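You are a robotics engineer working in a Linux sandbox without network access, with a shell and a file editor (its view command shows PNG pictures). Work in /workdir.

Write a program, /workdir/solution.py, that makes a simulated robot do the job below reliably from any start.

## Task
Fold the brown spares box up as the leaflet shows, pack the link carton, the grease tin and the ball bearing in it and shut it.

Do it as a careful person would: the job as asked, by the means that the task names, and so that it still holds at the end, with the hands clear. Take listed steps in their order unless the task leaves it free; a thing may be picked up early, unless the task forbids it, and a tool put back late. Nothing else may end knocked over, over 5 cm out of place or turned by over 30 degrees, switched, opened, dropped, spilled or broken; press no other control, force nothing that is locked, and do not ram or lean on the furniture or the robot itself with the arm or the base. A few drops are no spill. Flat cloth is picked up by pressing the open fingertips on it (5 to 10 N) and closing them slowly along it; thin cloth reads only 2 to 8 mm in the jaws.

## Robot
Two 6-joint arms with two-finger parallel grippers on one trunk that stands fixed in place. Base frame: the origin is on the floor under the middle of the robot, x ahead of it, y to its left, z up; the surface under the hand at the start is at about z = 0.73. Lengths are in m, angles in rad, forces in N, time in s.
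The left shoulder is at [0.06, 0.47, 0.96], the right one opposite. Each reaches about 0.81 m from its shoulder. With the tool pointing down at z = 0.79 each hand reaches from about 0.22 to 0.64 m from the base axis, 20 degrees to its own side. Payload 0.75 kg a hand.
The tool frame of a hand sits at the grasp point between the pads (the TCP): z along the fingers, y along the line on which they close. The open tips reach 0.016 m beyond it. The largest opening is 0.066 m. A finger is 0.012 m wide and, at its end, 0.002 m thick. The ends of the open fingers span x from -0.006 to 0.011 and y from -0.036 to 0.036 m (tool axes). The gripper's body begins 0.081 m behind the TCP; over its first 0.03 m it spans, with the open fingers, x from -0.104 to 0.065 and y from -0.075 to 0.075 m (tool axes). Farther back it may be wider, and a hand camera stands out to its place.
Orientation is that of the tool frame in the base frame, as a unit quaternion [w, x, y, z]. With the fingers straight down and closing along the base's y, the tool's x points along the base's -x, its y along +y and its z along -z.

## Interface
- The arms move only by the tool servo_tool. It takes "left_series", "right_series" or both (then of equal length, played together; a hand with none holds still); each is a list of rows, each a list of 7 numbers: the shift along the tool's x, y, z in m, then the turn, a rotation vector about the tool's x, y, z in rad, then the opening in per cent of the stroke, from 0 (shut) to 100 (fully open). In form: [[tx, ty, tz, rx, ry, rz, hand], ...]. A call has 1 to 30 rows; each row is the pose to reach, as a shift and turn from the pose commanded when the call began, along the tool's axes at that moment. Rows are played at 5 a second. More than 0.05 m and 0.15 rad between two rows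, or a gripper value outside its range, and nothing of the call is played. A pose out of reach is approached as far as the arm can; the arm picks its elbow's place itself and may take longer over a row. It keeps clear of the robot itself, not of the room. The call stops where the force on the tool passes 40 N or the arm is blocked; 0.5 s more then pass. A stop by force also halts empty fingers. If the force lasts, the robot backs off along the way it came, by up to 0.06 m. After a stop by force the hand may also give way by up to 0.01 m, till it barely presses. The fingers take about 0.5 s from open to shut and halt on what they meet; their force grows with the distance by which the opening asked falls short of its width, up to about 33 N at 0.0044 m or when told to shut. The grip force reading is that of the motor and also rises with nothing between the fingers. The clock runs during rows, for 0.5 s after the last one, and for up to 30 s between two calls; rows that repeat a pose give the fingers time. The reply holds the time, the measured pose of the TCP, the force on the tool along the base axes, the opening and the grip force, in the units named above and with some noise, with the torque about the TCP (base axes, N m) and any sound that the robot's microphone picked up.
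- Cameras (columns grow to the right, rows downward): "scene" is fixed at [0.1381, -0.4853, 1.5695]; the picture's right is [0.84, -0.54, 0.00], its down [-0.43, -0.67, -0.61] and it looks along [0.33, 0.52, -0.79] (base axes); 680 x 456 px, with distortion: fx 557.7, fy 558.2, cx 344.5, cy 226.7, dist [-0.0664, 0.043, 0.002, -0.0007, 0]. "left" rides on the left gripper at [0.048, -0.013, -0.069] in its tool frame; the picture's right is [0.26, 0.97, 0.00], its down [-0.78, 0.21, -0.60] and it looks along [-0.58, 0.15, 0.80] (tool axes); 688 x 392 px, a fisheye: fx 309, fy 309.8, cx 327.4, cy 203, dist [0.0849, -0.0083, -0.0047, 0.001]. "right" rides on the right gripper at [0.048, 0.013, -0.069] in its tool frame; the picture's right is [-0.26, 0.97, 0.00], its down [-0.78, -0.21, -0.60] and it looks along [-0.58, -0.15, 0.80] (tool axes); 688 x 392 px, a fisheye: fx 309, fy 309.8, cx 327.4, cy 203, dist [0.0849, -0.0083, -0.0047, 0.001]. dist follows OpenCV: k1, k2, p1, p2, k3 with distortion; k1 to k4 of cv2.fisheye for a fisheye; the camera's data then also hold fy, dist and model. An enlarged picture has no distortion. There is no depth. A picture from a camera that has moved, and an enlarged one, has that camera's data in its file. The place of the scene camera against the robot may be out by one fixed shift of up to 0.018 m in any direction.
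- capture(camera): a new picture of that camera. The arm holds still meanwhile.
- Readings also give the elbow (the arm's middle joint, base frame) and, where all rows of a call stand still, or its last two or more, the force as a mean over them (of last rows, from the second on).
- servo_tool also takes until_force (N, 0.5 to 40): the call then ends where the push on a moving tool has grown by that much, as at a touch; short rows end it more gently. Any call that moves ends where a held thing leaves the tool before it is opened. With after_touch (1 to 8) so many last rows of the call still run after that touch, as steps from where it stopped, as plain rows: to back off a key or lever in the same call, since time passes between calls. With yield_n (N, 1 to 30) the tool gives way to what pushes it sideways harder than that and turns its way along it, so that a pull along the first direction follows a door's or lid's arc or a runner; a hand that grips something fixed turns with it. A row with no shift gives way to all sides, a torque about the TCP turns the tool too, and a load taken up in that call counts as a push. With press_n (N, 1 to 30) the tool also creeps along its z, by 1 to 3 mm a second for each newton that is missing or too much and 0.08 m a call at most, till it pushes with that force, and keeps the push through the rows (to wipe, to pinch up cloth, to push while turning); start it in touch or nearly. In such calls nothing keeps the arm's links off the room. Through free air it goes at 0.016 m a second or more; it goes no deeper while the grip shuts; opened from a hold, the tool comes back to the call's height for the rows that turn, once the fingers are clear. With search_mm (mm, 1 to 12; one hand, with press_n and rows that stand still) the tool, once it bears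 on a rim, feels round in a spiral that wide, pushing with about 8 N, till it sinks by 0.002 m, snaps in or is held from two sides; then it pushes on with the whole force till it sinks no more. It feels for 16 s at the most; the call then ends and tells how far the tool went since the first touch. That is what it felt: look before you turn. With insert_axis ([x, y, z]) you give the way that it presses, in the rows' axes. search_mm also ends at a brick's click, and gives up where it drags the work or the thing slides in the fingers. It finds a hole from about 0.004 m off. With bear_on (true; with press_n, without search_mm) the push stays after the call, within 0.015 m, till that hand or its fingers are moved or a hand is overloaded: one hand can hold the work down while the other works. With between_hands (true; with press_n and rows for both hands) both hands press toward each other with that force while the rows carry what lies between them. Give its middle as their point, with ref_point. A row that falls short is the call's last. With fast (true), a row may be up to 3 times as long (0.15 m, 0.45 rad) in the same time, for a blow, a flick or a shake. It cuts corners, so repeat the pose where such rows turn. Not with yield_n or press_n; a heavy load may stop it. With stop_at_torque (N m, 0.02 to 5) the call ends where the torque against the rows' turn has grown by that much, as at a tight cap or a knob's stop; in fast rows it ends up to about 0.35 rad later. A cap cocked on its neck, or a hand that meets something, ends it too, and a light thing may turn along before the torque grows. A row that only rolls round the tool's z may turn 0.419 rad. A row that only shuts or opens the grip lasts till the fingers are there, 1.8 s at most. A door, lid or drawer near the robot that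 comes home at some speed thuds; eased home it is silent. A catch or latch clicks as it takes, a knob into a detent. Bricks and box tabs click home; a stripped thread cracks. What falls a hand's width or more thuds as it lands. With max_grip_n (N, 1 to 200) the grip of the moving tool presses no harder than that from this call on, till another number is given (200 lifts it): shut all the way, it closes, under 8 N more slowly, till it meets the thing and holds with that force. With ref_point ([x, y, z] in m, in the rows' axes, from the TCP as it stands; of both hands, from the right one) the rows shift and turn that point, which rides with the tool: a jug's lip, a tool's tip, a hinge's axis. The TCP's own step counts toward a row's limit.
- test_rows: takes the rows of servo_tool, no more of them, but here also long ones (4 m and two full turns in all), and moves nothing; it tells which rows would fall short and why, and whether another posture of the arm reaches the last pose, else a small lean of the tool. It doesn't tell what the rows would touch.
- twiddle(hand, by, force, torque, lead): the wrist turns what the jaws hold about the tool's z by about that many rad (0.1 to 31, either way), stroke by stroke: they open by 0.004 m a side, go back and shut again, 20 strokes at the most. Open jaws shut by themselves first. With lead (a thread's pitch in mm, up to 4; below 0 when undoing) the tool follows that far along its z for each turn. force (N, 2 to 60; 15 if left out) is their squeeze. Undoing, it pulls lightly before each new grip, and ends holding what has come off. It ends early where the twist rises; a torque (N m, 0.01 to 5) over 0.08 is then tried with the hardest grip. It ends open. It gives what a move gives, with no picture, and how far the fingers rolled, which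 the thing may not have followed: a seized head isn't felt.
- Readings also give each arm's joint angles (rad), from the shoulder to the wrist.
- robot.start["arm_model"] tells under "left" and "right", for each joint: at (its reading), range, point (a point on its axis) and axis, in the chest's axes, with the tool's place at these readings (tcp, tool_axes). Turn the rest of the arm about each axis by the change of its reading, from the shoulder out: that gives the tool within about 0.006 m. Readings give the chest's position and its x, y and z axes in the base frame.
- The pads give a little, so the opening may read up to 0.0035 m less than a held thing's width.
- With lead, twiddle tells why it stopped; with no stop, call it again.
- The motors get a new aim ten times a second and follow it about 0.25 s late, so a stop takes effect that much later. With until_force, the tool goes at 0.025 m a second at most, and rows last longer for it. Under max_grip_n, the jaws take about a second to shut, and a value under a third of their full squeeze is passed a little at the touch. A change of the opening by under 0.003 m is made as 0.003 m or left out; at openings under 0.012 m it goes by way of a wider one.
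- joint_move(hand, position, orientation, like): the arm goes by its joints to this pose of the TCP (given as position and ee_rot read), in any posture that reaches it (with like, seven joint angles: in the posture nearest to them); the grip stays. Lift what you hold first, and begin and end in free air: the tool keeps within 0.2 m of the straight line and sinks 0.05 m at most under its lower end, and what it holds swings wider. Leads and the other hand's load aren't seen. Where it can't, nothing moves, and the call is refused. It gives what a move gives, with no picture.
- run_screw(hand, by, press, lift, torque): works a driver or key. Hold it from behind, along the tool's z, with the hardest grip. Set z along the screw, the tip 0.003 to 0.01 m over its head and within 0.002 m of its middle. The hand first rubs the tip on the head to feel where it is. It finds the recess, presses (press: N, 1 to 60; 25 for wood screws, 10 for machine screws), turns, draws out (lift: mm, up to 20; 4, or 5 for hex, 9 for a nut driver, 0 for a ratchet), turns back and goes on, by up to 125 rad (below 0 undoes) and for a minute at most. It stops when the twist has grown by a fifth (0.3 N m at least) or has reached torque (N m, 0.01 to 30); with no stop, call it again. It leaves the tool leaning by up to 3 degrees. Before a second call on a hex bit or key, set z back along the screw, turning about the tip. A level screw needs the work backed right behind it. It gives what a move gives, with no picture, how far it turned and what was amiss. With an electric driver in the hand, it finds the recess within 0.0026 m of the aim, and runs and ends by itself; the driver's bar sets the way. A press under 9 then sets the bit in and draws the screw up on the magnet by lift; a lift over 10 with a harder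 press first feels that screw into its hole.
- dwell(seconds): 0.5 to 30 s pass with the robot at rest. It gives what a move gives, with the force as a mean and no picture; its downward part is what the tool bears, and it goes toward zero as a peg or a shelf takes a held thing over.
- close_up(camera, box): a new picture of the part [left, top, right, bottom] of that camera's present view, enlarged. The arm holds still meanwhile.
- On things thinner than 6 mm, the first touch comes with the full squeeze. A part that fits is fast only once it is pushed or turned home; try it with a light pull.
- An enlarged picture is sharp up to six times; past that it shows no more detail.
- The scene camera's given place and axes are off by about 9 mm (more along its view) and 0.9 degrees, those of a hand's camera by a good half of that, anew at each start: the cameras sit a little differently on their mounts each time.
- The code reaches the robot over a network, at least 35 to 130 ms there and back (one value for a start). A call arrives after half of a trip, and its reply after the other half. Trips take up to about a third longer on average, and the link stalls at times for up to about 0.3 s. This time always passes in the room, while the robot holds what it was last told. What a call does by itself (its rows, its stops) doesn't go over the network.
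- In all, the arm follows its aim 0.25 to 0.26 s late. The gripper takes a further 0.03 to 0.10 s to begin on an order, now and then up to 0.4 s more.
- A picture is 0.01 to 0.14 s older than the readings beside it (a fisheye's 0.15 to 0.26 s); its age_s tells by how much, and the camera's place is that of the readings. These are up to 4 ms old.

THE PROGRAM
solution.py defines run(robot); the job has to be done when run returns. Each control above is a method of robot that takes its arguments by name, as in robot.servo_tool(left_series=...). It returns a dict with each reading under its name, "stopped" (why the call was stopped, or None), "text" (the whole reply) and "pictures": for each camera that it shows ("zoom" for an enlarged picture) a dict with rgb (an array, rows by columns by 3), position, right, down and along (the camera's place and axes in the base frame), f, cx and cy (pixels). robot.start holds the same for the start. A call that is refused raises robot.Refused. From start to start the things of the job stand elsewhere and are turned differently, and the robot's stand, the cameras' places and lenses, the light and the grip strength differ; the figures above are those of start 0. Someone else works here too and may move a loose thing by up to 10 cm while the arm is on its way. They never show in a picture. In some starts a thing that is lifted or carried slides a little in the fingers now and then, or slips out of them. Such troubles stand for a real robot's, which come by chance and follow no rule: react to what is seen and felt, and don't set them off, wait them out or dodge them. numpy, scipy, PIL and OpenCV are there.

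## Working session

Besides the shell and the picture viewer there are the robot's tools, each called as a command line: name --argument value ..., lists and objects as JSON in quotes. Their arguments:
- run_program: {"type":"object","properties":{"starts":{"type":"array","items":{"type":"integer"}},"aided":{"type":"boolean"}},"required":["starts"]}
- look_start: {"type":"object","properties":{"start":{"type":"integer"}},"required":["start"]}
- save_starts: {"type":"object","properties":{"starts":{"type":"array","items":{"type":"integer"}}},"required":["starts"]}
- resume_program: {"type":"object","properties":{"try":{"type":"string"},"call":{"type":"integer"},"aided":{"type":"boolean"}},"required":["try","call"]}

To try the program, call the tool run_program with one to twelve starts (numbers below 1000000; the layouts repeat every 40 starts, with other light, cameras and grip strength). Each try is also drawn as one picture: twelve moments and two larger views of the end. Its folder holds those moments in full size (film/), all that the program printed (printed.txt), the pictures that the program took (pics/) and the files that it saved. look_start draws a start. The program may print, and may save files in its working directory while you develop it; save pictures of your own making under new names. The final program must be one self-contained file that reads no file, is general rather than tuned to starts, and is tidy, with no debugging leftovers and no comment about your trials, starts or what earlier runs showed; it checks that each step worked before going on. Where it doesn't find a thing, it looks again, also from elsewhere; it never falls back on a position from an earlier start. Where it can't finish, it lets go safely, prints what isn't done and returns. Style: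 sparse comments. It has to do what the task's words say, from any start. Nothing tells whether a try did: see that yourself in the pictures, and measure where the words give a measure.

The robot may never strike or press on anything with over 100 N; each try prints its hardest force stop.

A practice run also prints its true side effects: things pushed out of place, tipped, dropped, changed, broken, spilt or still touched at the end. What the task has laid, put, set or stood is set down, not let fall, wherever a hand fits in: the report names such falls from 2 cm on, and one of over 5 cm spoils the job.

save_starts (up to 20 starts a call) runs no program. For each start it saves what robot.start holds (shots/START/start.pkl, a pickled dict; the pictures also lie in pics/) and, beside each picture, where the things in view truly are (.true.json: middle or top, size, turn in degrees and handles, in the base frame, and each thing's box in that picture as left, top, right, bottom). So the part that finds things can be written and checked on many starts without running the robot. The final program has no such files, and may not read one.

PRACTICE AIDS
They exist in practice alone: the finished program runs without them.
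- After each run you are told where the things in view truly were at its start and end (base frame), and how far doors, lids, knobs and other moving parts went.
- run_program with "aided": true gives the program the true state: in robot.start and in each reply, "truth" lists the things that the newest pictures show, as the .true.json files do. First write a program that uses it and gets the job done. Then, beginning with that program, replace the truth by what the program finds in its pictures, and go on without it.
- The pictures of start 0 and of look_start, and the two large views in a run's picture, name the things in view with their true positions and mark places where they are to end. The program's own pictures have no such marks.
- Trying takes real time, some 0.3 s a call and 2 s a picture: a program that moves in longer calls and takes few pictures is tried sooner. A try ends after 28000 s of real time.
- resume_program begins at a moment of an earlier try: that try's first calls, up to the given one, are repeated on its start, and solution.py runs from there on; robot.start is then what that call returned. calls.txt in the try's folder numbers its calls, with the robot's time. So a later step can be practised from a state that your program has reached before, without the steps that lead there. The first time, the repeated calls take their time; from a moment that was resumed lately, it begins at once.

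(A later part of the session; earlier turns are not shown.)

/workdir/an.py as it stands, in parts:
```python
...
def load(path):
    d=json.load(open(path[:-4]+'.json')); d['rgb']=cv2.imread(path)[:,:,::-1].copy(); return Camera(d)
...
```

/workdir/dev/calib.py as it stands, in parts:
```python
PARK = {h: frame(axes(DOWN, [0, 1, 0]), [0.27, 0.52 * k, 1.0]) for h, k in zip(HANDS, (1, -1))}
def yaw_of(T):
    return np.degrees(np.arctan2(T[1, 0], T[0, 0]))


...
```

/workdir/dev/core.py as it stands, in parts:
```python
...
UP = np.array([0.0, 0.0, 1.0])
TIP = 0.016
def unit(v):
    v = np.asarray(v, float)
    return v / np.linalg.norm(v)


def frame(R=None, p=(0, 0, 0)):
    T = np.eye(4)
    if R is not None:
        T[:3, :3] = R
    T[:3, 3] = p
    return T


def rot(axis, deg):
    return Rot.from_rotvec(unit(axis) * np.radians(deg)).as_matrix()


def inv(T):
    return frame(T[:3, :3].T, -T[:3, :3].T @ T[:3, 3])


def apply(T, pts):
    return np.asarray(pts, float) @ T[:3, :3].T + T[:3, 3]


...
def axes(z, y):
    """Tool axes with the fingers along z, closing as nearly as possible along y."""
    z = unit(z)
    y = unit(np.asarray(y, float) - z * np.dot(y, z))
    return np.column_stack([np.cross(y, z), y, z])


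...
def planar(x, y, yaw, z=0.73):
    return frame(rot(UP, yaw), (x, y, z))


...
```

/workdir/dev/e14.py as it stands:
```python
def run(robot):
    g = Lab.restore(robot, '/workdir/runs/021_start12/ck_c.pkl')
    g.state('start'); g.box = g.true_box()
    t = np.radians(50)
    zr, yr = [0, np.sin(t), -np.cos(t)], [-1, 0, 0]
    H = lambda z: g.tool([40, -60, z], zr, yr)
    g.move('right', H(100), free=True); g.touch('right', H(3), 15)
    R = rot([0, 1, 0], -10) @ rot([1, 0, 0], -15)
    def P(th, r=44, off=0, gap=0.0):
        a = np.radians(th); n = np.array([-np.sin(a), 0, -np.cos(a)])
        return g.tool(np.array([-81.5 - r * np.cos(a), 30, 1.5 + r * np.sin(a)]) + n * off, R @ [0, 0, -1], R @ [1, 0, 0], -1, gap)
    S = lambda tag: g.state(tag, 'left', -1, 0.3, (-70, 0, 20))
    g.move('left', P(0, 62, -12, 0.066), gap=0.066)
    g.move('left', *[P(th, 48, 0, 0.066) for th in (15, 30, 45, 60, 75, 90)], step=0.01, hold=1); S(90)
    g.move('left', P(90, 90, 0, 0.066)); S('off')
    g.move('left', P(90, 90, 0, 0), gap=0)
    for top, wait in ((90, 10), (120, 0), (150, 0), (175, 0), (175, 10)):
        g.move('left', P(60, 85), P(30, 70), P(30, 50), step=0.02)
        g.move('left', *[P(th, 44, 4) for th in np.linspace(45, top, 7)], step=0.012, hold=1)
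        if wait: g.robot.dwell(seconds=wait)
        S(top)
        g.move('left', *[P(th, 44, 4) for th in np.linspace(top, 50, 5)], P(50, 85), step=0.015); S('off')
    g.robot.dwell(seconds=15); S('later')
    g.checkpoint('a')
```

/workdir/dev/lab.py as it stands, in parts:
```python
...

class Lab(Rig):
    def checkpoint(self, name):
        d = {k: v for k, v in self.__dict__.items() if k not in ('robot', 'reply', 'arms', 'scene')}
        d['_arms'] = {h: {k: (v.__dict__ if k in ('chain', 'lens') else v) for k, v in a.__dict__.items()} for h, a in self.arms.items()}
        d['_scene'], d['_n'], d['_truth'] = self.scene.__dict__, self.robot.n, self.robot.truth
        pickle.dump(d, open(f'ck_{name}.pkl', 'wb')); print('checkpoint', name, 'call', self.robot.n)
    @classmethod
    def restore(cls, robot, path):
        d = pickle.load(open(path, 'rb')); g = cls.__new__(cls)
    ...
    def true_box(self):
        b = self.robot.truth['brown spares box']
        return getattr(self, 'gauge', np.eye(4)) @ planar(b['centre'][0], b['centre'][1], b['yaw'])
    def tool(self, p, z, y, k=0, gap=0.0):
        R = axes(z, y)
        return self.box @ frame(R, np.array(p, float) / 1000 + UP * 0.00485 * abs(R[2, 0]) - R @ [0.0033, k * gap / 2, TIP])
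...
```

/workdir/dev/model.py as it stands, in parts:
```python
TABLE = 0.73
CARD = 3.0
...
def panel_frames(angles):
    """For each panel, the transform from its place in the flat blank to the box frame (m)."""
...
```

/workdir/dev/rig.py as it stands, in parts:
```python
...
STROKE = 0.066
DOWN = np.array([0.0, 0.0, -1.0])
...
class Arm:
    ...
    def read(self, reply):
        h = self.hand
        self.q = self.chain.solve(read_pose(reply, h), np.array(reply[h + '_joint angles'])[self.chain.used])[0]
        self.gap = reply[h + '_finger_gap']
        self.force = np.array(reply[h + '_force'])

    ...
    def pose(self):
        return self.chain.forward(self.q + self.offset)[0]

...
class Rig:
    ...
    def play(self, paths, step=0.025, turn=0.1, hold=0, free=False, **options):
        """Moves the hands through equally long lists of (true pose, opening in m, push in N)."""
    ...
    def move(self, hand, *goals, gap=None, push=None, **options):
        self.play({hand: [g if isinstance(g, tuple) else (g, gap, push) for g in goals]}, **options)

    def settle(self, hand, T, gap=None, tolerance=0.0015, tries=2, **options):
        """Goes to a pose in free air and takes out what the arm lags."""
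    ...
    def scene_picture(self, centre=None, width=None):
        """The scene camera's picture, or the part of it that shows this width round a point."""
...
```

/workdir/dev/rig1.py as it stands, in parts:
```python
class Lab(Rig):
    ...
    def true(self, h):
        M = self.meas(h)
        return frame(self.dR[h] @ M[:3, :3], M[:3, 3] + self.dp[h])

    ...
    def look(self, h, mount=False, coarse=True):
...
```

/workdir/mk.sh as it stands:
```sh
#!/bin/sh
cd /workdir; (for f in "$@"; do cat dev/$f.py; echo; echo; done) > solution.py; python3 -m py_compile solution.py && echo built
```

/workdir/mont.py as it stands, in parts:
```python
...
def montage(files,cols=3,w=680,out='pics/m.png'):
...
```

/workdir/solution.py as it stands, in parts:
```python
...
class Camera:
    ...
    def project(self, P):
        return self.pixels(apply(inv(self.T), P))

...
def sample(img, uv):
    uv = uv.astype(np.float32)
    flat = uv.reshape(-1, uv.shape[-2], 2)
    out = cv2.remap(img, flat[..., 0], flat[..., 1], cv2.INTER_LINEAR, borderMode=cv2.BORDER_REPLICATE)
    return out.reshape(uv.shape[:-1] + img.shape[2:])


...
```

View /workdir/pics/m.png

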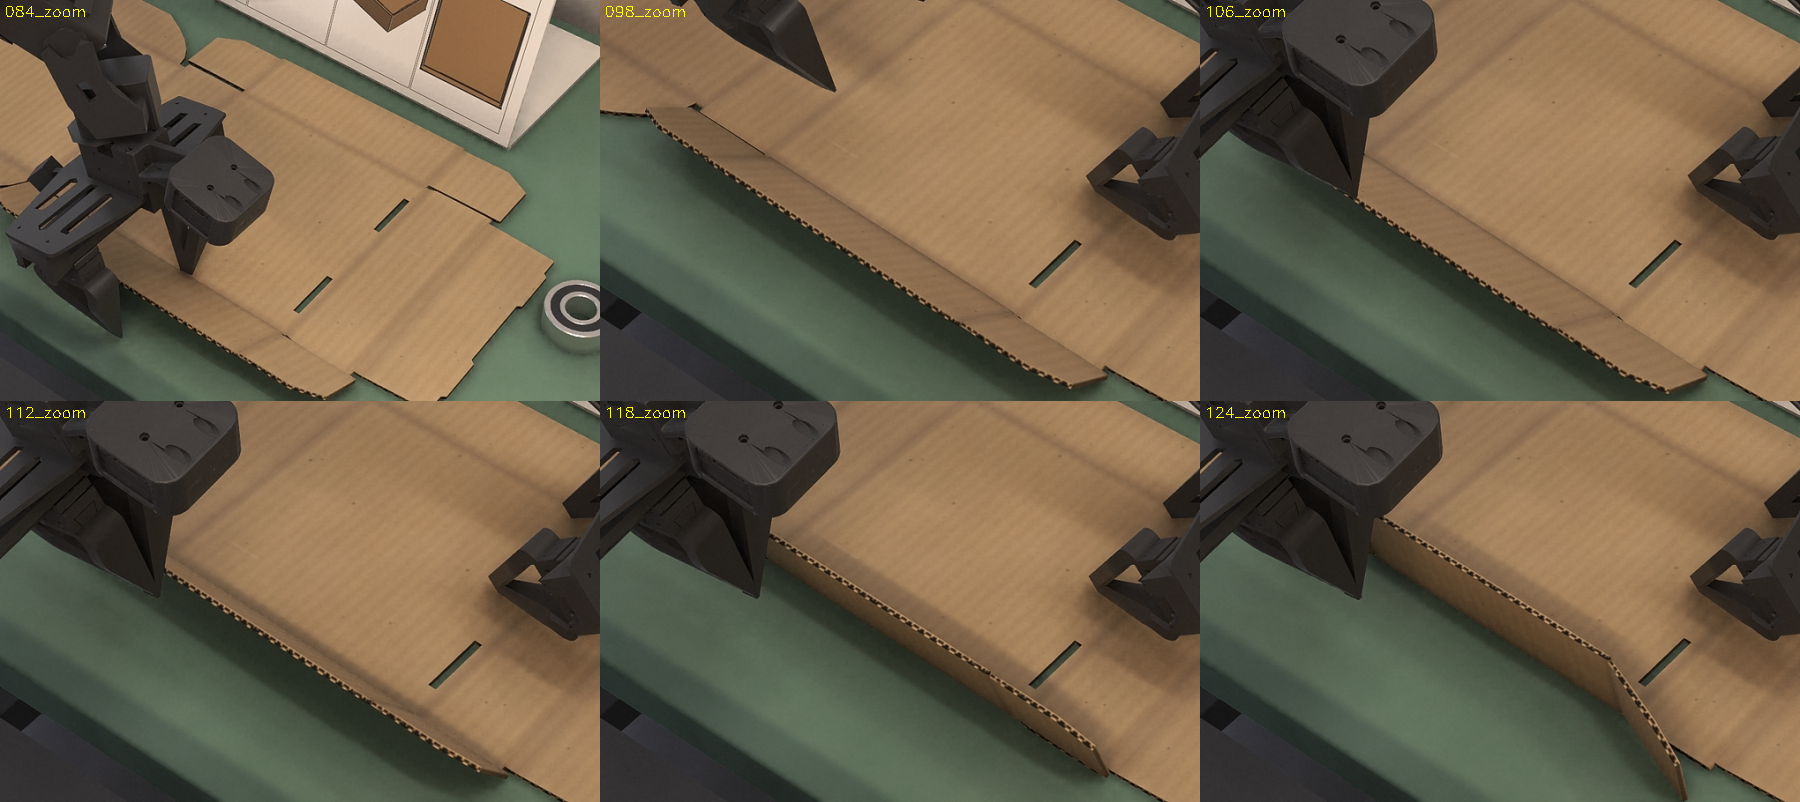

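```bash
cd /workdir && python3 - <<'EOF'
s=open('dev/e14.py').read()
a=s.index("    g.move('left', *[P(th, 48")
s=s[:a]+'''    g.move('left', P(0, 62, -12, 0.066), P(20, 85), gap=0.066)
    g.move('left', P(20, 85), P(0, 70, -8), P(10, 44, 2), gap=0)
    lo = 25
    for top, wait in ((135, 0), (135, 0), (135, 0), (135, 0), (135, 30), (135, 30), (135, 0)):
        g.move('left', *[P(th, 44, 4) for th in np.linspace(lo, top, 7)], step=0.014, hold=1)
        if wait: g.robot.dwell(seconds=wait)
        S(f'{top} wait {wait}')
        lo = 40
        g.move('left', *[P(th, 44, 4) for th in np.linspace(top, 35, 6)], step=0.02); S('off')
'''
open('dev/e15.py','w').write(s)
EOF
./mk.sh core model vision kin rig calib lab e15
```

```text
built
```

resume_program --try "021_start12" --call 64 --aided true

```text
start 12: the program ran to its end; ended at 196 s after 40 calls; force stops 0; side effects: spares box is still touched; picture: runs/023_start12/film.png
truly, at the start (base frame, m): brown spares box middle [0.421, 0.032, 0.731], turned -1.0 degrees; link carton middle [0.562, -0.223, 0.739], turned -148.0 degrees; brown spares box inside top [0.421, 0.034, 0.733], turned -1.0 degrees; grease tin middle [0.316, -0.218, 0.739], turned 109.0 degrees; ball bearing middle [0.461, -0.201, 0.739], turned -28.0 degrees; brown spares box left side middle [0.314, 0.034, 0.731], turned to 0.0 degrees (shut 90.0, open 0.0); brown spares box left back ear middle [0.316, 0.145, 0.731], turned to 0.0 degrees (shut 90.0, open 0.0); brown spares box back wall middle [0.423, 0.144, 0.731], turned to -0.0 degrees (shut 90.0, open 0.0); wheel fork middle [0.404, -0.439, 0.751], turned -88.0 degrees; brown spares box left front ear middle [0.312, -0.078, 0.731], turned to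 -0.0 degrees (shut 90.0, open 0.0); brown spares box left lid wing middle [0.329, 0.255, 0.731], turned to 0.0 degrees (shut 90.0, open 0.0); brown spares box inner wall middle [0.417, -0.136, 0.731], turned to 0.0 degrees (shut 90.0, open 0.0); brown spares box front wall middle [0.418, -0.08, 0.731], turned to -0.0 degrees (shut 90.0, open 0.0); brown spares box lid middle [0.425, 0.25, 0.731], turned to 0.0 degrees (shut 90.0, open 0.0); wheel fork middle [0.274, -0.437, 0.751], turned -92.0 degrees; wheel fork middle [0.404, -0.509, 0.751], turned -93.0 degrees
truly, at the end (base frame, m): brown spares box middle [0.442, 0.027, 0.731], turned -4.0 degrees; link carton middle [0.562, -0.223, 0.739], turned -148.0 degrees; brown spares box inside top [0.442, 0.028, 0.733], turned -4.0 degrees; grease tin middle [0.316, -0.218, 0.739], turned 109.0 degrees; ball bearing middle [0.461, -0.201, 0.739], turned -28.0 degrees; brown spares box left side middle [0.348, 0.034, 0.754], turned to 61.0 degrees (shut 90.0, open 0.0); brown spares box front wall middle [0.433, -0.085, 0.732], turned to 0.0 degrees (shut 90.0, open 0.0); brown spares box wall top middle [0.431, -0.113, 0.732], turned to -0.0 degrees (shut 90.0, open 0.0); brown spares box right front ear middle [0.539, -0.094, 0.732], turned to 0.2 degrees (shut 90.0, open 0.0); brown spares box left back ear middle [0.356, 0.144, 0.753], turned to 0.0 degrees (shut 90.0, open 0.0); brown spares box right side middle [0.548, 0.019, 0.732], turned to 0.0 degrees (shut 90.0, open 0.0); brown spares box inner wall middle [0.429, -0.141, 0.732], turned to -0.0 degrees (shut 90.0, open 0.0); brown spares box left front ear middle [0.34, -0.079, 0.753], turned to 0.0 degrees (shut 90.0, open 0.0); brown spares box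 back wall middle [0.45, 0.138, 0.731], turned to 0.0 degrees (shut 90.0, open 0.0); brown spares box right back ear middle [0.556, 0.13, 0.732], turned to 0.1 degrees (shut 90.0, open 0.0); brown spares box left lid wing middle [0.362, 0.255, 0.732], turned to 0.0 degrees (shut 90.0, open 0.0)
truly, parts that move: brown spares box left side turns from 90 (shut) to 0 (open) degrees: 0 at the start, 0 to 113 on the way, 61 at the end; brown spares box left back ear turns from 90 (shut) to 0 (open) degrees: 0 at the start, 0 to 0 on the way, 0 at the end; brown spares box back wall turns from 90 (shut) to 0 (open) degrees: -0 at the start, -0 to -0 on the way, 0 at the end; brown spares box left front ear turns from 90 (shut) to 0 (open) degrees: -0 at the start, -0 to -0 on the way, 0 at the end; brown spares box left lid wing turns from 90 (shut) to 0 (open) degrees: 0 at the start, 0 to 0 on the way, 0 at the end; brown spares box inner wall turns from 90 (shut) to 0 (open) degrees: 0 at the start, 0 to 0 on the way, -0 at the end; brown spares box front wall turns from 90 (shut) to 0 (open) degrees: -0 at the start, -0 to 0.1 on the way, 0 at the end; brown spares box lid turns from 90 (shut) to 0 (open) degrees: 0 at the start, 0 to 0 on the way, 0 at the end
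start  | Lside=28 | box [ 4. -2.] 0 0 0
135 wait 0 tip [-60.2  23.9  37.5] F [-5.7  1.7  3.1] gap 0 | Lside=101 | box [15. -3.] -3 0 0
off tip [-118.4   28.6   24.4] F [ 0.4 -0.1  0.3] gap 0 | Lside=50 | box [15. -3.] -3 0 0
135 wait 0 tip [-45.9  25.1  47.8] F [-1.9  2.5  7.8] gap 0 | Lside=113 | box [15. -3.] -3 0 0
off tip [-118.4   29.5   23.5] F [0.6 0.6 1.7] gap 0 | Lside=54 | box [15. -3.] -3 0 0
135 wait 0 tip [-59.6  25.3  36.1] F [-5.3  2.1  2. ] gap 0 | Lside=102 | box [16. -3.] -3 0 0
off tip [-117.4   29.4   23.6] F [ 0.6 -1.4  1.6] gap 0 | Lside=57 | box [16. -3.] -3 0 0
135 wait 0 tip [-58.2  25.5  38.3] F [-6.8  3.6  2.8] gap 0 | Lside=103 | box [16. -3.] -3 0 0
off tip [-117.5   29.8   24.7] F [ 0.1 -1.1  1.6] gap 0 | Lside=57 | box [16. -3.] -3 0 0
135 wait 30 tip [-58.9  24.9  37.7] F [-7.   3.4  2.4] gap 0 | Lside=106 | box [16. -3.] -3 0 0
off tip [-117.7   28.5   25.9] F [0.5 0.1 1.5] gap 0 | Lside=59 | box [16. -3.] -3 0 0
135 wait 30 tip [-57.1  24.7  37.5] F [-5.5  3.4  3.7] gap 0 | Lside=108 | box [17. -3.] -3 0 0
off tip [-117.7   28.6   24.4] F [ 1.5 -0.5  0.9] gap 0 | Lside=61 | box [17. -3.] -3 0 0
135 wait 0 tip [-57.8  25.5  35.8] F [-4.8  2.8  1.8] gap 0 | Lside=103 | box [17. -3.] -3 0 0
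off tip [-116.4   28.6   24.6] F [ 1.3 -1.   1.3] gap 0 | Lside=61 | box [17. -3.] -3 0 0
```

```bash
cd /workdir
python3 - <<'EOF'
import json,glob,numpy as np
rows=[]
for s in range(40):
    T={}
    for f in glob.glob(f'shots/{s}/pics/*.true.json'):
        d=json.load(open(f)); d=d if isinstance(d,list) else d.get('things',d)
        for t in d: T[t['name']]=t
    b=T['brown spares box']; it=[T.get(n) for n in ('link carton','grease tin','ball bearing')]
    lf=T.get('box leaflet')
    rows.append((s,b['centre'][0],b['centre'][1],b['yaw'],[(round(t['centre'][0],2),round(t['centre'][1],2)) if t else None for t in it], lf and (lf['centre'][:2],lf['yaw'])))
for r in sorted(rows,key=lambda r:r[2]): print(*r)
EOF
```

```text
33 0.409 0.002 20.0 [(0.62, -0.3), (0.46, -0.3), (0.29, -0.25)] None
36 0.42 0.016 22.0 [(0.52, -0.21), (0.53, -0.31), (0.42, -0.23)] None
3 0.411 0.017 -3.0 [(0.57, -0.26), (0.49, -0.27), (0.36, -0.35)] ([0.656, 0.04], -89.0)
37 0.378 0.018 10.0 [(0.57, -0.2), (0.33, -0.24), (0.42, -0.2)] None
12 0.421 0.032 -1.0 [(0.56, -0.22), (0.32, -0.22), (0.46, -0.2)] None
28 0.411 0.033 19.0 [(0.64, -0.16), (0.44, -0.23), (0.34, -0.24)] None
15 0.462 0.041 5.0 [(0.39, -0.19), (0.65, -0.15), (0.56, -0.17)] None
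4 0.435 0.046 -6.0 [(0.6, -0.28), (0.6, -0.18), (0.39, -0.26)] ([0.657, 0.095], -90.0)
19 0.44 0.049 1.0 [(0.62, -0.24), (0.35, -0.24), (0.29, -0.15)] ([0.651, 0.069], -91.0)
0 0.383 0.051 5.0 [(0.6, -0.18), (0.43, -0.27), (0.61, -0.28)] None
25 0.387 0.058 17.0 [(0.51, -0.16), (0.31, -0.2), (0.65, -0.13)] None
27 0.401 0.061 14.0 [(0.58, -0.22), (0.48, -0.18), (0.65, -0.12)] ([0.648, 0.16], -88.0)
16 0.376 0.067 18.0 [(0.6, -0.12), (0.32, -0.19), (0.55, -0.2)] ([0.659, 0.18], -90.0)
22 0.408 0.07 16.0 [(0.49, -0.24), (0.46, -0.32), (0.32, -0.23)] None
38 0.39 0.077 -17.0 [(0.62, -0.21), (0.54, -0.17), (0.39, -0.17)] None
14 0.444 0.09 4.0 [(0.35, -0.17), (0.54, -0.22), (0.43, -0.2)] None
30 0.388 0.107 22.0 [(0.45, -0.15), (0.3, -0.19), (0.33, -0.11)] None
24 0.399 0.113 14.0 [(0.56, -0.16), (0.32, -0.18), (0.41, -0.17)] None
23 0.44 0.118 8.0 [(0.61, -0.18), (0.52, -0.16), (0.37, -0.1)] None
21 0.38 0.119 9.0 [(0.51, -0.21), (0.3, -0.25), (0.38, -0.17)] None
8 0.375 0.121 3.0 [(0.31, -0.23), (0.4, -0.14), (0.54, -0.12)] None
10 0.413 0.122 6.0 [(0.64, -0.24), (0.57, -0.15), (0.42, -0.26)] None
29 0.369 0.122 -13.0 [(0.43, -0.16), (0.46, -0.25), (0.34, -0.22)] None
5 0.408 0.124 -3.0 [(0.62, -0.17), (0.5, -0.17), (0.4, -0.19)] None
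34 0.432 0.127 -3.0 [(0.65, -0.19), (0.32, -0.11), (0.44, -0.23)] ([0.648, 0.157], -87.0)
32 0.401 0.13 22.0 [(0.47, -0.2), (0.38, -0.21), (0.29, -0.17)] None
35 0.445 0.13 -7.0 [(0.56, -0.19), (0.46, -0.26), (0.37, -0.24)] None
11 0.38 0.131 -12.0 [(0.63, -0.18), (0.33, -0.22), (0.3, -0.12)] None
1 0.433 0.145 -10.0 [(0.55, -0.08), (0.52, -0.21), (0.39, -0.12)] None
6 0.455 0.147 5.0 [(0.49, -0.1), (0.62, -0.15), (0.46, -0.2)] None
18 0.366 0.147 -10.0 [(0.45, -0.14), (0.57, -0.14), (0.34, -0.09)] None
7 0.455 0.155 20.0 [(0.49, -0.11), (0.48, -0.2), (0.36, -0.12)] None
20 0.39 0.158 -10.0 [(0.45, -0.13), (0.34, -0.18), (0.31, -0.09)] ([0.659, 0.18], -90.0)
31 0.384 0.169 15.0 [(0.63, -0.09), (0.44, -0.09), (0.36, -0.1)] ([0.658, 0.182], -91.0)
13 0.457 0.18 6.0 [(0.62, -0.17), (0.5, -0.09), (0.36, -0.12)] None
39 0.47 0.18 11.0 [(0.48, -0.1), (0.43, -0.2), (0.34, -0.1)] None
2 0.466 0.181 1.0 [(0.61, -0.13), (0.52, -0.08), (0.44, -0.13)] None
17 0.445 0.188 2.0 [(0.3, -0.05), (0.35, -0.17), (0.47, -0.11)] ([0.649, 0.153], -89.0)
26 0.444 0.188 -12.0 [(0.49, -0.18), (0.52, -0.09), (0.4, -0.12)] None
9 0.401 0.205 9.0 [(0.56, -0.16), (0.37, -0.09), (0.34, -0.23)] ([0.649, 0.143], -93.0)
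```

```bash
cd /workdir && python3 - <<'EOF'
import json,glob,numpy as np,pickle,cv2
from solution import *
from mont import montage
out=[]
for s in range(40):
    T=[]
    for f in glob.glob(f'shots/{s}/pics/*.true.json'):
        d=json.load(open(f)); T+=d
    o=[t for t in T if not any(k in t['name'] for k in ('spares','link carton','grease tin','ball bearing','leaflet'))]
    L=sorted((t['centre'][1],t['name']) for t in o if 'centre' in t and t['centre'][1]>0.2)[:1]; R=sorted((t['centre'][1],t['name']) for t in o if 'centre' in t and t['centre'][1]<0.2)[-1:]
    out.append(f"{s}:{L[0][0] if L else '-'}/{R[0][0] if R else '-'}")
print(' '.join(out))
ims=[]
for s in (33,36,3,37,15,0,17,9,39,18):
    st=pickle.load(open(f'shots/{s}/start.pkl','rb')); cam=Camera(st['pictures']['scene'])
    gx,gy=np.meshgrid(np.arange(0.8,0.15,-0.003),np.arange(0.8,-0.55,-0.003),indexing='ij')
    im=sample(cam.rgb,cam.project(np.stack([gx,gy,gx*0+0.73],-1)))[...,::-1].copy()
    for y in (0.6,0.5,0.0,-0.3): cv2.line(im,(int((0.8-y)/0.003),0),(int((0.8-y)/0.003),300),(255,255,0),1)
    for x in (0.25,0.58): cv2.line(im,(0,int((0.8-x)/0.003)),(900,int((0.8-x)/0.003)),(255,255,0),1)
    cv2.putText(im,str(s),(4,16),0,0.6,(0,255,255),2); ims.append(im)
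montage(ims,4,450)
EOF
```

```text
Traceback (most recent call last):
  File "<stdin>", line 9, in <module>
  File "<stdin>", line 9, in <genexpr>
TypeError: string indices must be integers, not 'str'
```

View /workdir/pics/m.png

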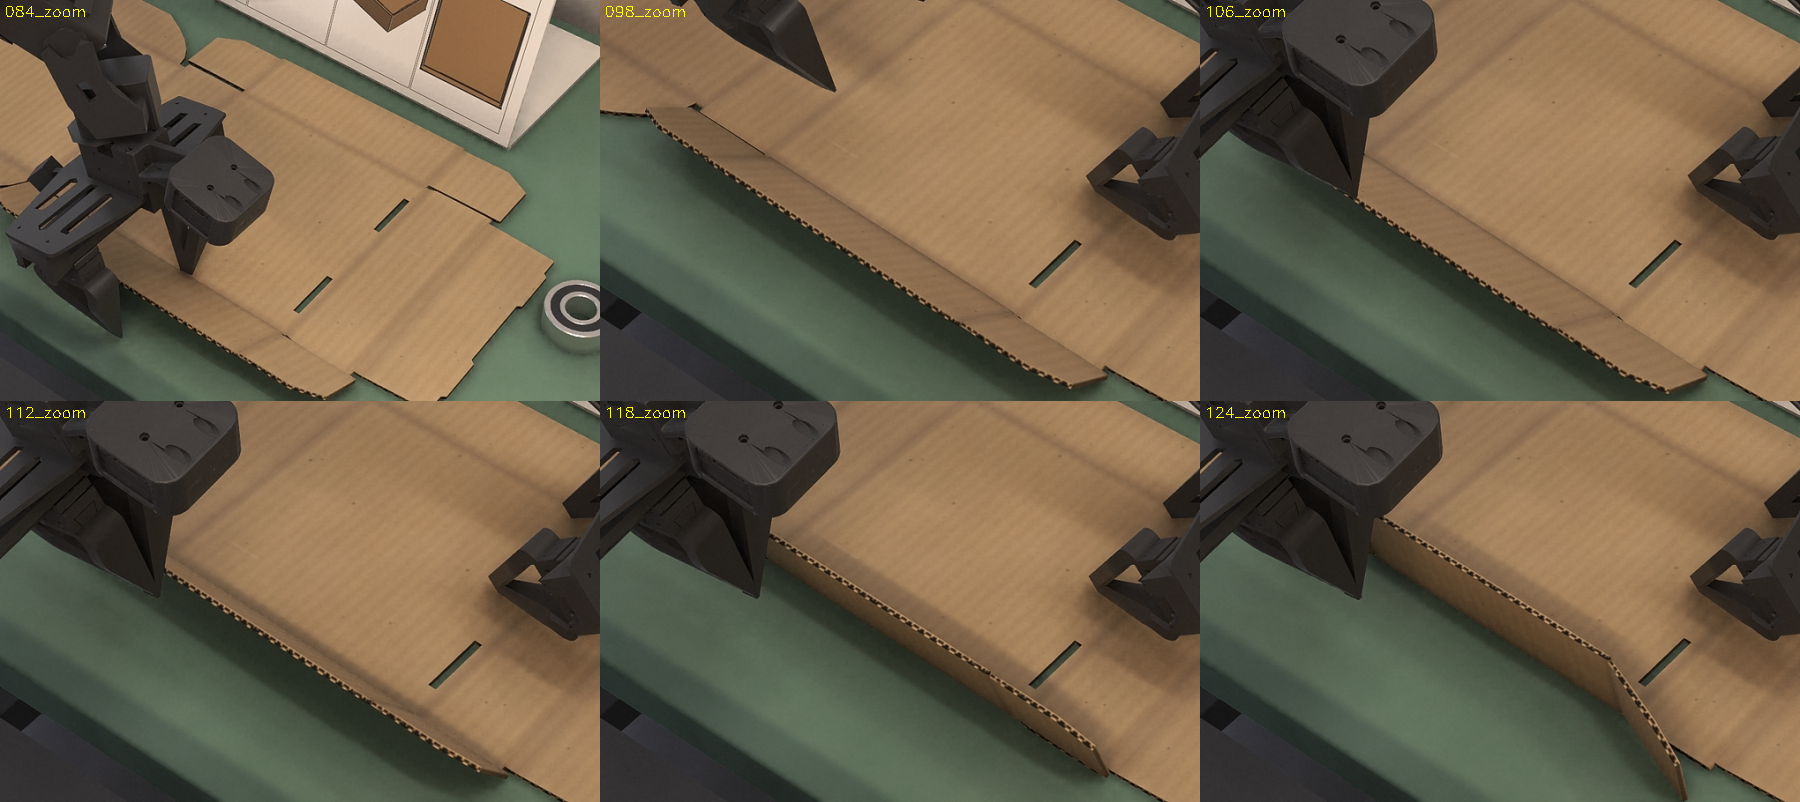

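```bash
cd /workdir && python3 - <<'EOF'
import json,glob,numpy as np,pickle,cv2
from solution import *
from mont import montage
out=[]
for s in range(40):
    T=[]
    for f in glob.glob(f'shots/{s}/pics/*.true.json'):
        d=json.load(open(f)); T+=d if isinstance(d,list) else d['things']
    o=[t for t in T if not any(k in t['name'] for k in ('spares','link carton','grease tin','ball bearing','leaflet'))]
    L=sorted((t['centre'][1],t['name']) for t in o if 'centre' in t and t['centre'][1]>0.2)[:1]; R=sorted((t['centre'][1],t['name']) for t in o if 'centre' in t and t['centre'][1]<0.2)[-1:]
    out.append(f"{s}:{L[0][0] if L else '-'}/{R[0][0] if R else '-'}")
print(' '.join(out))
ims=[]
for s in (33,36,3,37,15,0,17,9,39,18,12,28):
    st=pickle.load(open(f'shots/{s}/start.pkl','rb')); cam=Camera(st['pictures']['scene'])
    gx,gy=np.meshgrid(np.arange(0.8,0.15,-0.003),np.arange(0.8,-0.55,-0.003),indexing='ij')
    im=sample(cam.rgb,cam.project(np.stack([gx,gy,gx*0+0.73],-1)))[...,::-1].copy()
    for y in (0.6,0.5,0.0,-0.3): cv2.line(im,(int((0.8-y)/0.003),0),(int((0.8-y)/0.003),300),(255,255,0),1)
    for x in (0.25,0.58): cv2.line(im,(0,int((0.8-x)/0.003)),(900,int((0.8-x)/0.003)),(255,255,0),1)
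    cv2.putText(im,str(s),(4,16),0,0.6,(0,255,255),2); ims.append(im)
montage(ims,4,450)
EOF
```

```text
0:-/-0.487 1:-/- 2:-/- 3:-/- 4:-/-0.489 5:-/- 6:-/-0.387 7:-/-0.387 8:-/- 9:-/-0.439 10:-/-0.437 11:-/-0.437 12:-/-0.437 13:-/- 14:-/-0.487 15:-/- 16:-/- 17:-/- 18:-/-0.387 19:-/-0.489 20:-/- 21:-/- 22:-/- 23:-/- 24:-/- 25:-/-0.389 26:-/-0.387 27:-/-0.439 28:-/-0.439 29:-/-0.439 30:-/- 31:-/- 32:-/-0.437 33:-/-0.537 34:-/-0.439 35:-/-0.437 36:-/- 37:-/-0.489 38:-/-0.511 39:-/-0.387
```

View /workdir/pics/m.png

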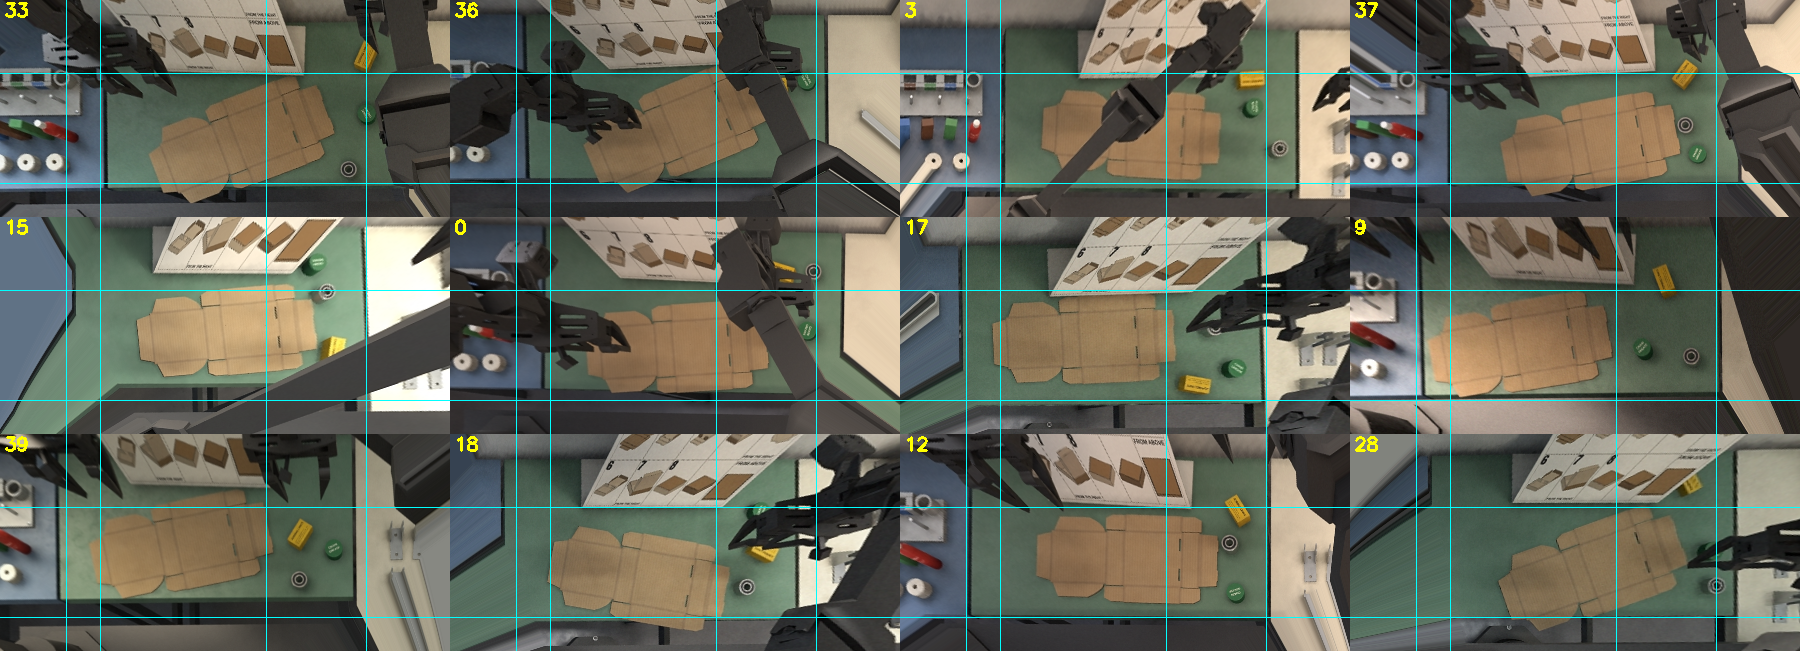

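```bash
cd /workdir
cat > dev/moves.py <<'EOF'
AX, AY = np.array([1.0, 0.0, 0.0]), np.array([0.0, 1.0, 0.0])
ACROSS = {'left': AX, 'right': -AX}


def stance(close, tilt=0.0, lean=0.0):
    """Tool axes that close along close, with the hand tilted to its camera's side and then leant toward close."""
    R = axes(DOWN, close)
    return rot(np.cross(UP, close), lean) @ rot(np.cross(UP, R[:, 0]), tilt) @ R


def fingertip(R, k, gap):
    """From the TCP to the middle of finger k's end (0: between the fingers), at the height of its lower corner."""
    return R @ [0.0033, k * gap / 2, TIP] - UP * 0.00485 * abs(R[2, 0])


class Hands(Rig):
    """Moves that are given in mm in the box's frame."""

    def at(self, p, R, k=0, gap=0.0):
        return self.box @ frame(R, np.asarray(p, float) / 1000 - fingertip(R, k, gap))

    def tip(self, hand, k=0):
        T = inv(self.box) @ self.arms[hand].pose()
        return (T[:3, 3] + fingertip(T[:3, :3], k, self.arms[hand].gap)) * 1000

    def force(self, f):
        return self.box[:3, :3] @ np.asarray(f, float)

    def travel(self, hand, T, gap=None, height=0.11):
        """Up, across and down to a pose."""
        start = self.arms[hand].goal
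        z = max(TABLE + height, T[2, 3])
        up, over = (frame(A[:3, :3], [*A[:2, 3], max(z, A[2, 3])]) for A in (start, T))
        self.move(hand, (up, None, None), (over, gap, None), (T, gap, None), step=0.03, free=True)

    def park(self, *hands):
        for hand in hands:
            self.travel(hand, PARK[hand], STROKE, 0.16)

    def press(self, hand, T, force, gap=None):
        """Sets the fingertips down where T expects the surface, and bears on it."""
        arm = self.arms[hand]
        self.travel(hand, frame(p=UP * 0.025) @ T, gap)
        self.settle(hand, frame(p=UP * 0.007) @ T)
        self.move(hand, frame(p=DOWN * 0.002) @ T, step=0.005, hold=1)
        C = frame(T[:3, :3], arm.pose()[:3, 3])
        self.move(hand, C, push=DOWN * force, hold=1)
        return C

    def lift_off(self, hand, by=0.02):
        arm = self.arms[hand]
        C = frame(arm.goal[:3, :3], arm.pose()[:3, 3])
        self.move(hand, C, frame(p=UP * by) @ C, step=0.012)

    def drag(self, hand, goal, spot=(0, 30), tilt=20):
        """Slides the box to a pose under two fingertips."""
        C = self.press(hand, self.at([*spot, CARD], stance(ACROSS[hand], tilt)), 9, STROKE)
        held = inv(self.box) @ C
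        way = goal[:3, 3] - self.box[:3, 3]
        self.move(hand, goal @ held, push=DOWN * 9 + 3 * way / max(np.linalg.norm(way), 0.02), step=0.012, turn=0.04, hold=1)
        self.lift_off(hand)

    def pry(self, hand, close, hinge, out, length, tilt=10, turn=42):
        """Raises a flat panel: one finger bears on the card behind the crease, the other squeezes the edge, and the hand rolls."""
        k = -int(np.sign(np.dot(close, out)))
        inside = min(10.0, STROKE * 1000 - length - 5)
        spot = np.r_[hinge, CARD] - inside * np.asarray(out)
        C = self.press(hand, self.at(spot, stance(close, tilt, -2 * k), k, STROKE), 15, STROKE)
        spot[2] = self.tip(hand, k)[2]
        weight = DOWN * 15
        span = (length + inside) / 1000
        self.move(hand, self.at(spot, stance(close, tilt, -2 * k), k, span), gap=0, push=weight, hold=4, max_grip_n=11)
        span, spot = self.arms[hand].gap, self.tip(hand, k)
        self.move(hand, *[self.at(spot, stance(close, tilt, k * a), k, span - 0.006 * (a / 45) ** 2) for a in (turn / 2, turn)],
                  gap=0, push=weight, turn=0.07, hold=1)
        self.move(hand, self.at(spot, stance(close, tilt, k * turn), k, span), gap=0, push=weight)
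        self.move(hand, *[self.at(spot, stance(close, tilt, k * a), k, span) for a in (turn, turn * 0.4)], gap=0, push=weight)
        self.move(hand, self.at(spot, stance(close, tilt, k * turn * 0.4), k, STROKE), gap=STROKE, push=weight, hold=2, max_grip_n=200)
        self.lift_off(hand, 0.03)

    def hold(self, hand, spot, tilt, force=18, gap=0.05):
        self.press(hand, self.at([*spot, CARD], stance(ACROSS[hand], tilt)), force, gap)
        self.holder = (hand, force, self.tip(hand))

    def work(self, hand, rows, **options):
        """Moves one hand through rows of (pose, opening, push) while the holding hand bears against the push."""
        other, force, was = self.holder
        stay = self.arms[other].goal
        self.play({hand: rows, other: [(stay, None, DOWN * force - (0 if f is None else f * [0.7, 0.7, 0])) for _, _, f in rows]}, **options)
        slid = (self.tip(other) - was) * [1, 1, 0]
        self.box = self.box @ frame(p=slid / 1000)
EOF
python3 - <<'EOF'
s=open('/workdir/dev/moves.py').read()
s=s.replace("""        self.move(hand, self.at(spot, stance(close, tilt, k * turn), k, span), gap=0, push=weight)
        self.move(hand, *[self.at(spot, stance(close, tilt, k * a), k, span) for a in (turn, turn * 0.4)], gap=0, push=weight)
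""","""        self.move(hand, self.at(spot, stance(close, tilt, k * turn * 0.4), k, span), gap=0, push=weight)
""").replace("        C = self.press(hand, self.at(spot, stance(close, tilt, -2 * k)","        self.press(hand, self.at(spot, stance(close, tilt, -2 * k)")
open('/workdir/dev/moves.py','w').write(s)
s=open('/workdir/dev/lab.py').read()
a=s.index('    def tool(')
s=s[:a].replace('class Lab(Rig)','class Lab(Job)')+'''    def look(self, tag='', h=None, k=0, size=0.5, at=(0, 0, 30), keep=False):
        self.scene_picture(apply(self.box, np.array(at) / 1000), size)
        b = inv(self.box) @ self.true_box(); B = self.robot.truth['brown spares box']
        now = {NAMES[t['name'][17:]]: t['now'] for t in self.robot.seen if 'now' in t and t['name'][17:] in NAMES}
        self.angles = {**getattr(self, 'angles', {}), **now}
        print(tag, '' if h is None else f"tip {self.tip(h, k).round(1)} F {self.arms[h].force} gap {self.arms[h].gap * 1000:.0f}", '|',
              ' '.join(f'{n}={v:.0f}' for n, v in sorted(now.items()) if abs(v) > 1.5), '| off', (b[:2, 3] * 1000).round(0), round(yaw_of(b)),
              f"z{B['centre'][2] * 1000 - 731:.0f} tilt{B['tilt']}" if B['tilt'] or B['centre'][2] > 0.7325 else '')
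        if not keep: self.box = self.true_box()
    def peek(self, *a, **k): self.look(*a, keep=True, **k)
NAMES = {'left side': 'side-', 'right side': 'side+', 'left front ear': 'fear-', 'right front ear': 'fear+', 'left back ear': 'bear-', 'right back ear': 'bear+',
         'front wall': 'front', 'wall top': 'top', 'inner wall': 'inner', 'back wall': 'back', 'lid': 'lid', 'lid flap': 'flap', 'left lid wing': 'wing-', 'right lid wing': 'wing+'}
'''
open('/workdir/dev/lab.py','w').write(s)
EOF
cat > dev/job.py <<'EOF'
CREASE = 0.0016


class Job(Hands):
    def fold_side(self, s, top=134):
        """Over-bends a side that already stands off the table. CREASE is a crease's torque per degree of the bend."""
        name = 'side+' if s > 0 else 'side-'
        self.hold('right', (-28 * s, -55), 50, 20)
        R = stance(AX, 20, 8 * s)
        now = self.angles[name]

        def row(a):
            c, z = np.cos(np.radians(a)), np.sin(np.radians(a))
            inward = np.array([-s * z, 0, c])
            if a <= 90:
                p = np.array([s * (81.5 + 50 * c), 25, 1.5 + 50 * z]) - 1.5 * inward + 10 * unit(R[:, 2] * [1, 0, 1])
            else:
                p = np.array([s * (81.5 + 40 * c), 25, 1.5 + 40 * z]) - 1.5 * inward
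            load = min(CREASE * a, 0.0034 * (a - now)) / 0.045
            return self.at(p, R, s, STROKE), STROKE, self.force(inward * max(load, 0))

        start = frame(p=self.force([s * 0.014, 0, 0])) @ row(now)[0]
        self.travel('left', start, STROKE)
        self.work('left', [row(a) for a in np.linspace(now, 110, 7)], step=0.01)
        self.work('left', [row(a) for a in (122, top)], step=0.008, hold=1)
        self.peek('top', 'left', s)
        self.work('left', [row(a) for a in (110, 90, 65)] + [(row(50)[0], STROKE, None)], step=0.014)

    def fold_ear(self, hand, name, tilt, top=135):
        s, end = (1 if name[-1] == '+' else -1), (1 if name[0] == 'b' else -1)
        R = stance(ACROSS[hand], tilt)

        def row(a, r=43):
            angles = {**self.angles, name: a}
            F = panel_frames(angles)[name]
            p = apply(F, np.array([s * 103, end * (83.2 + r), -2]) / 1000) * 1000
            return self.at(p, R), 0.0, self.force(F[:3, 2] * np.clip(a, 0, None) / 110)

        self.travel(hand, row(-35)[0], 0.0)
        self.work(hand, [row(a) for a in np.linspace(-15, top, 9)], step=0.012, hold=1)
        self.peek('top', hand)
        self.work(hand, [(row(a)[0], 0.0, None) for a in (110, 85, 60, 45)], step=0.016)
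EOF
cat > dev/e16.py <<'EOF'
def run(robot):
    g = Lab.restore(robot, '/workdir/runs/015_start12/ck_cal.pkl')
    g.drag('left', planar(0.39, 0.15, 0)); g.box = planar(0.39, 0.15, 0); g.look('dragged')
    g.pry('left', AY, (0, -136.6), -AY, 53.4, 12); g.look('inner')
    g.pry('left', AX, (-81.5, 0), -AX, 50.1); g.look('near')
    g.pry('left', AX, (81.5, 0), AX, 50.1); g.look('far')
    g.checkpoint('pried')
    for s in (-1, 1):
        g.fold_side(s); g.lift_off('left', 0.06); g.lift_off('right'); g.look('side')
    g.checkpoint('sides')
EOF
./mk.sh core model vision kin rig calib moves job lab e16
```

```text
built
```

resume_program --try "015_start12" --call 39 --aided true

```text
start 12: the program crashed; ended at 147 s after 51 calls; force stops 0; side effects: none; picture: runs/024_start12/film.png
truly, at the start (base frame, m): brown spares box middle [0.421, 0.032, 0.731], turned -1.0 degrees; link carton middle [0.562, -0.223, 0.739], turned -148.0 degrees; brown spares box inside top [0.421, 0.034, 0.733], turned -1.0 degrees; grease tin middle [0.316, -0.218, 0.739], turned 109.0 degrees; ball bearing middle [0.461, -0.201, 0.739], turned -28.0 degrees; brown spares box left side middle [0.314, 0.034, 0.731], turned to 0.0 degrees (shut 90.0, open 0.0); brown spares box left back ear middle [0.316, 0.145, 0.731], turned to 0.0 degrees (shut 90.0, open 0.0); brown spares box back wall middle [0.423, 0.144, 0.731], turned to -0.0 degrees (shut 90.0, open 0.0); wheel fork middle [0.404, -0.439, 0.751], turned -88.0 degrees; brown spares box left front ear middle [0.312, -0.078, 0.731], turned to -0.0 degrees (shut 90.0, open 0.0); brown spares box left lid wing middle [0.329, 0.255, 0.731], turned to 0.0 degrees (shut 90.0, open 0.0); brown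 spares box inner wall middle [0.417, -0.136, 0.731], turned to 0.0 degrees (shut 90.0, open 0.0); brown spares box front wall middle [0.418, -0.08, 0.731], turned to -0.0 degrees (shut 90.0, open 0.0); brown spares box lid middle [0.425, 0.25, 0.731], turned to 0.0 degrees (shut 90.0, open 0.0); wheel fork middle [0.274, -0.437, 0.751], turned -92.0 degrees; wheel fork middle [0.404, -0.509, 0.751], turned -93.0 degrees
truly, at the end (base frame, m): brown spares box middle [0.393, 0.14, 0.732], turned -2.0 degrees; link carton middle [0.562, -0.223, 0.739], turned -148.0 degrees; brown spares box inside top [0.393, 0.142, 0.733], turned -2.0 degrees; grease tin middle [0.316, -0.218, 0.739], turned 109.0 degrees; ball bearing middle [0.461, -0.201, 0.739], turned -28.0 degrees; brown spares box right side middle [0.499, 0.136, 0.732], turned to 0.5 degrees (shut 90.0, open 0.0); brown spares box front wall middle [0.389, 0.028, 0.732], turned to 0.1 degrees (shut 90.0, open 0.0); brown spares box wall top middle [0.387, 0.0, 0.732], turned to 7.4 degrees (shut 90.0, open 0.0); brown spares box right front ear middle [0.495, 0.024, 0.732], turned to 0.0 degrees (shut 90.0, open 0.0); brown spares box right back ear middle [0.504, 0.247, 0.732], turned to 0.1 degrees (shut 90.0, open 0.0); brown spares box inner wall middle [0.386, -0.028, 0.736], turned to 0.5 degrees (shut 90.0, open 0.0); brown spares box back wall middle [0.397, 0.252, 0.732], turned to 0.0 degrees (shut 90.0, open 0.0); brown spares box left front ear middle [0.284, 0.032, 0.74], turned to 0.0 degrees (shut 90.0, open 0.0); brown spares box left side middle [0.288, 0.144, 0.74], turned to 20.1 degrees (shut 90.0, open 0.0); box leaflet middle [0.654, 0.125, 0.873], turned -92.0 degrees; brown spares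 box left back ear middle [0.292, 0.255, 0.74], turned to 0.1 degrees (shut 90.0, open 0.0)
truly, parts that move: brown spares box left side turns from 90 (shut) to 0 (open) degrees: 0 at the start, 0 to 51.8 on the way, 20.1 at the end; brown spares box left back ear turns from 90 (shut) to 0 (open) degrees: 0 at the start, 0 to 0.1 on the way, 0.1 at the end; brown spares box back wall turns from 90 (shut) to 0 (open) degrees: -0 at the start, -0 to 0.1 on the way, 0 at the end; brown spares box left front ear turns from 90 (shut) to 0 (open) degrees: -0 at the start, -0 to -0 on the way, 0 at the end; brown spares box left lid wing turns from 90 (shut) to 0 (open) degrees: 0 at the start, 0 to 0 on the way, 0 at the end; brown spares box inner wall turns from 90 (shut) to 0 (open) degrees: 0 at the start, 0 to 16.3 on the way, 0.5 at the end; brown spares box front wall turns from 90 (shut) to 0 (open) degrees: -0 at the start, -2.7 to 0.1 on the way, 0.1 at the end; brown spares box lid turns from 90 (shut) to 0 (open) degrees: 0 at the start, 0 to 0 on the way, 0 at the end
dragged  |  | off [  3. -15.] -3 
inner  | top=7 | off [-1.  7.] 0 
near  | side-=20 top=7 | off [ 5. -2.] -1 
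far  | side-=20 top=7 | off [5. 0.] 1 
checkpoint pried call 83
Traceback (most recent call last):
  File "solution.py", line 905, in run
    g.fold_side(s); g.lift_off('left', 0.06); g.lift_off('right'); g.look('side')
    ~~~~~~~~~~~^^^
  File "solution.py", line 815, in fold_side
    self.travel('left', start, STROKE)
    ~~~~~~~~~~~^^^^^^^^^^^^^^^^^^^^^^^
  File "solution.py", line 734, in travel
    self.move(hand, (up, None, None), (over, gap, None), (T, gap, None), step=0.03, free=True)
    ~~~~~~~~~^^^^^^^^^^^^^^^^^^^^^^^^^^^^^^^^^^^^^^^^^^^^^^^^^^^^^^^^^^^^^^^^^^^^^^^^^^^^^^^^^
  File "solution.py", line 543, in move
    self.play({hand: [g if isinstance(g, tuple) else (g, gap, push) for g in goals]}, **options)
    ~~~~~~~~~^^^^^^^^^^^^^^^^^^^^^^^^^^^^^^^^^^^^^^^^^^^^^^^^^^^^^^^^^^^^^^^^^^^^^^^^^^^^^^^^^^^
  File "solution.py", line 537, in play
    raise Trouble(reply['stopped'])
<run_path>.Trouble: stopped in row 4 (left hand): the arm was blocked; the commanded pose is now the measured one
```

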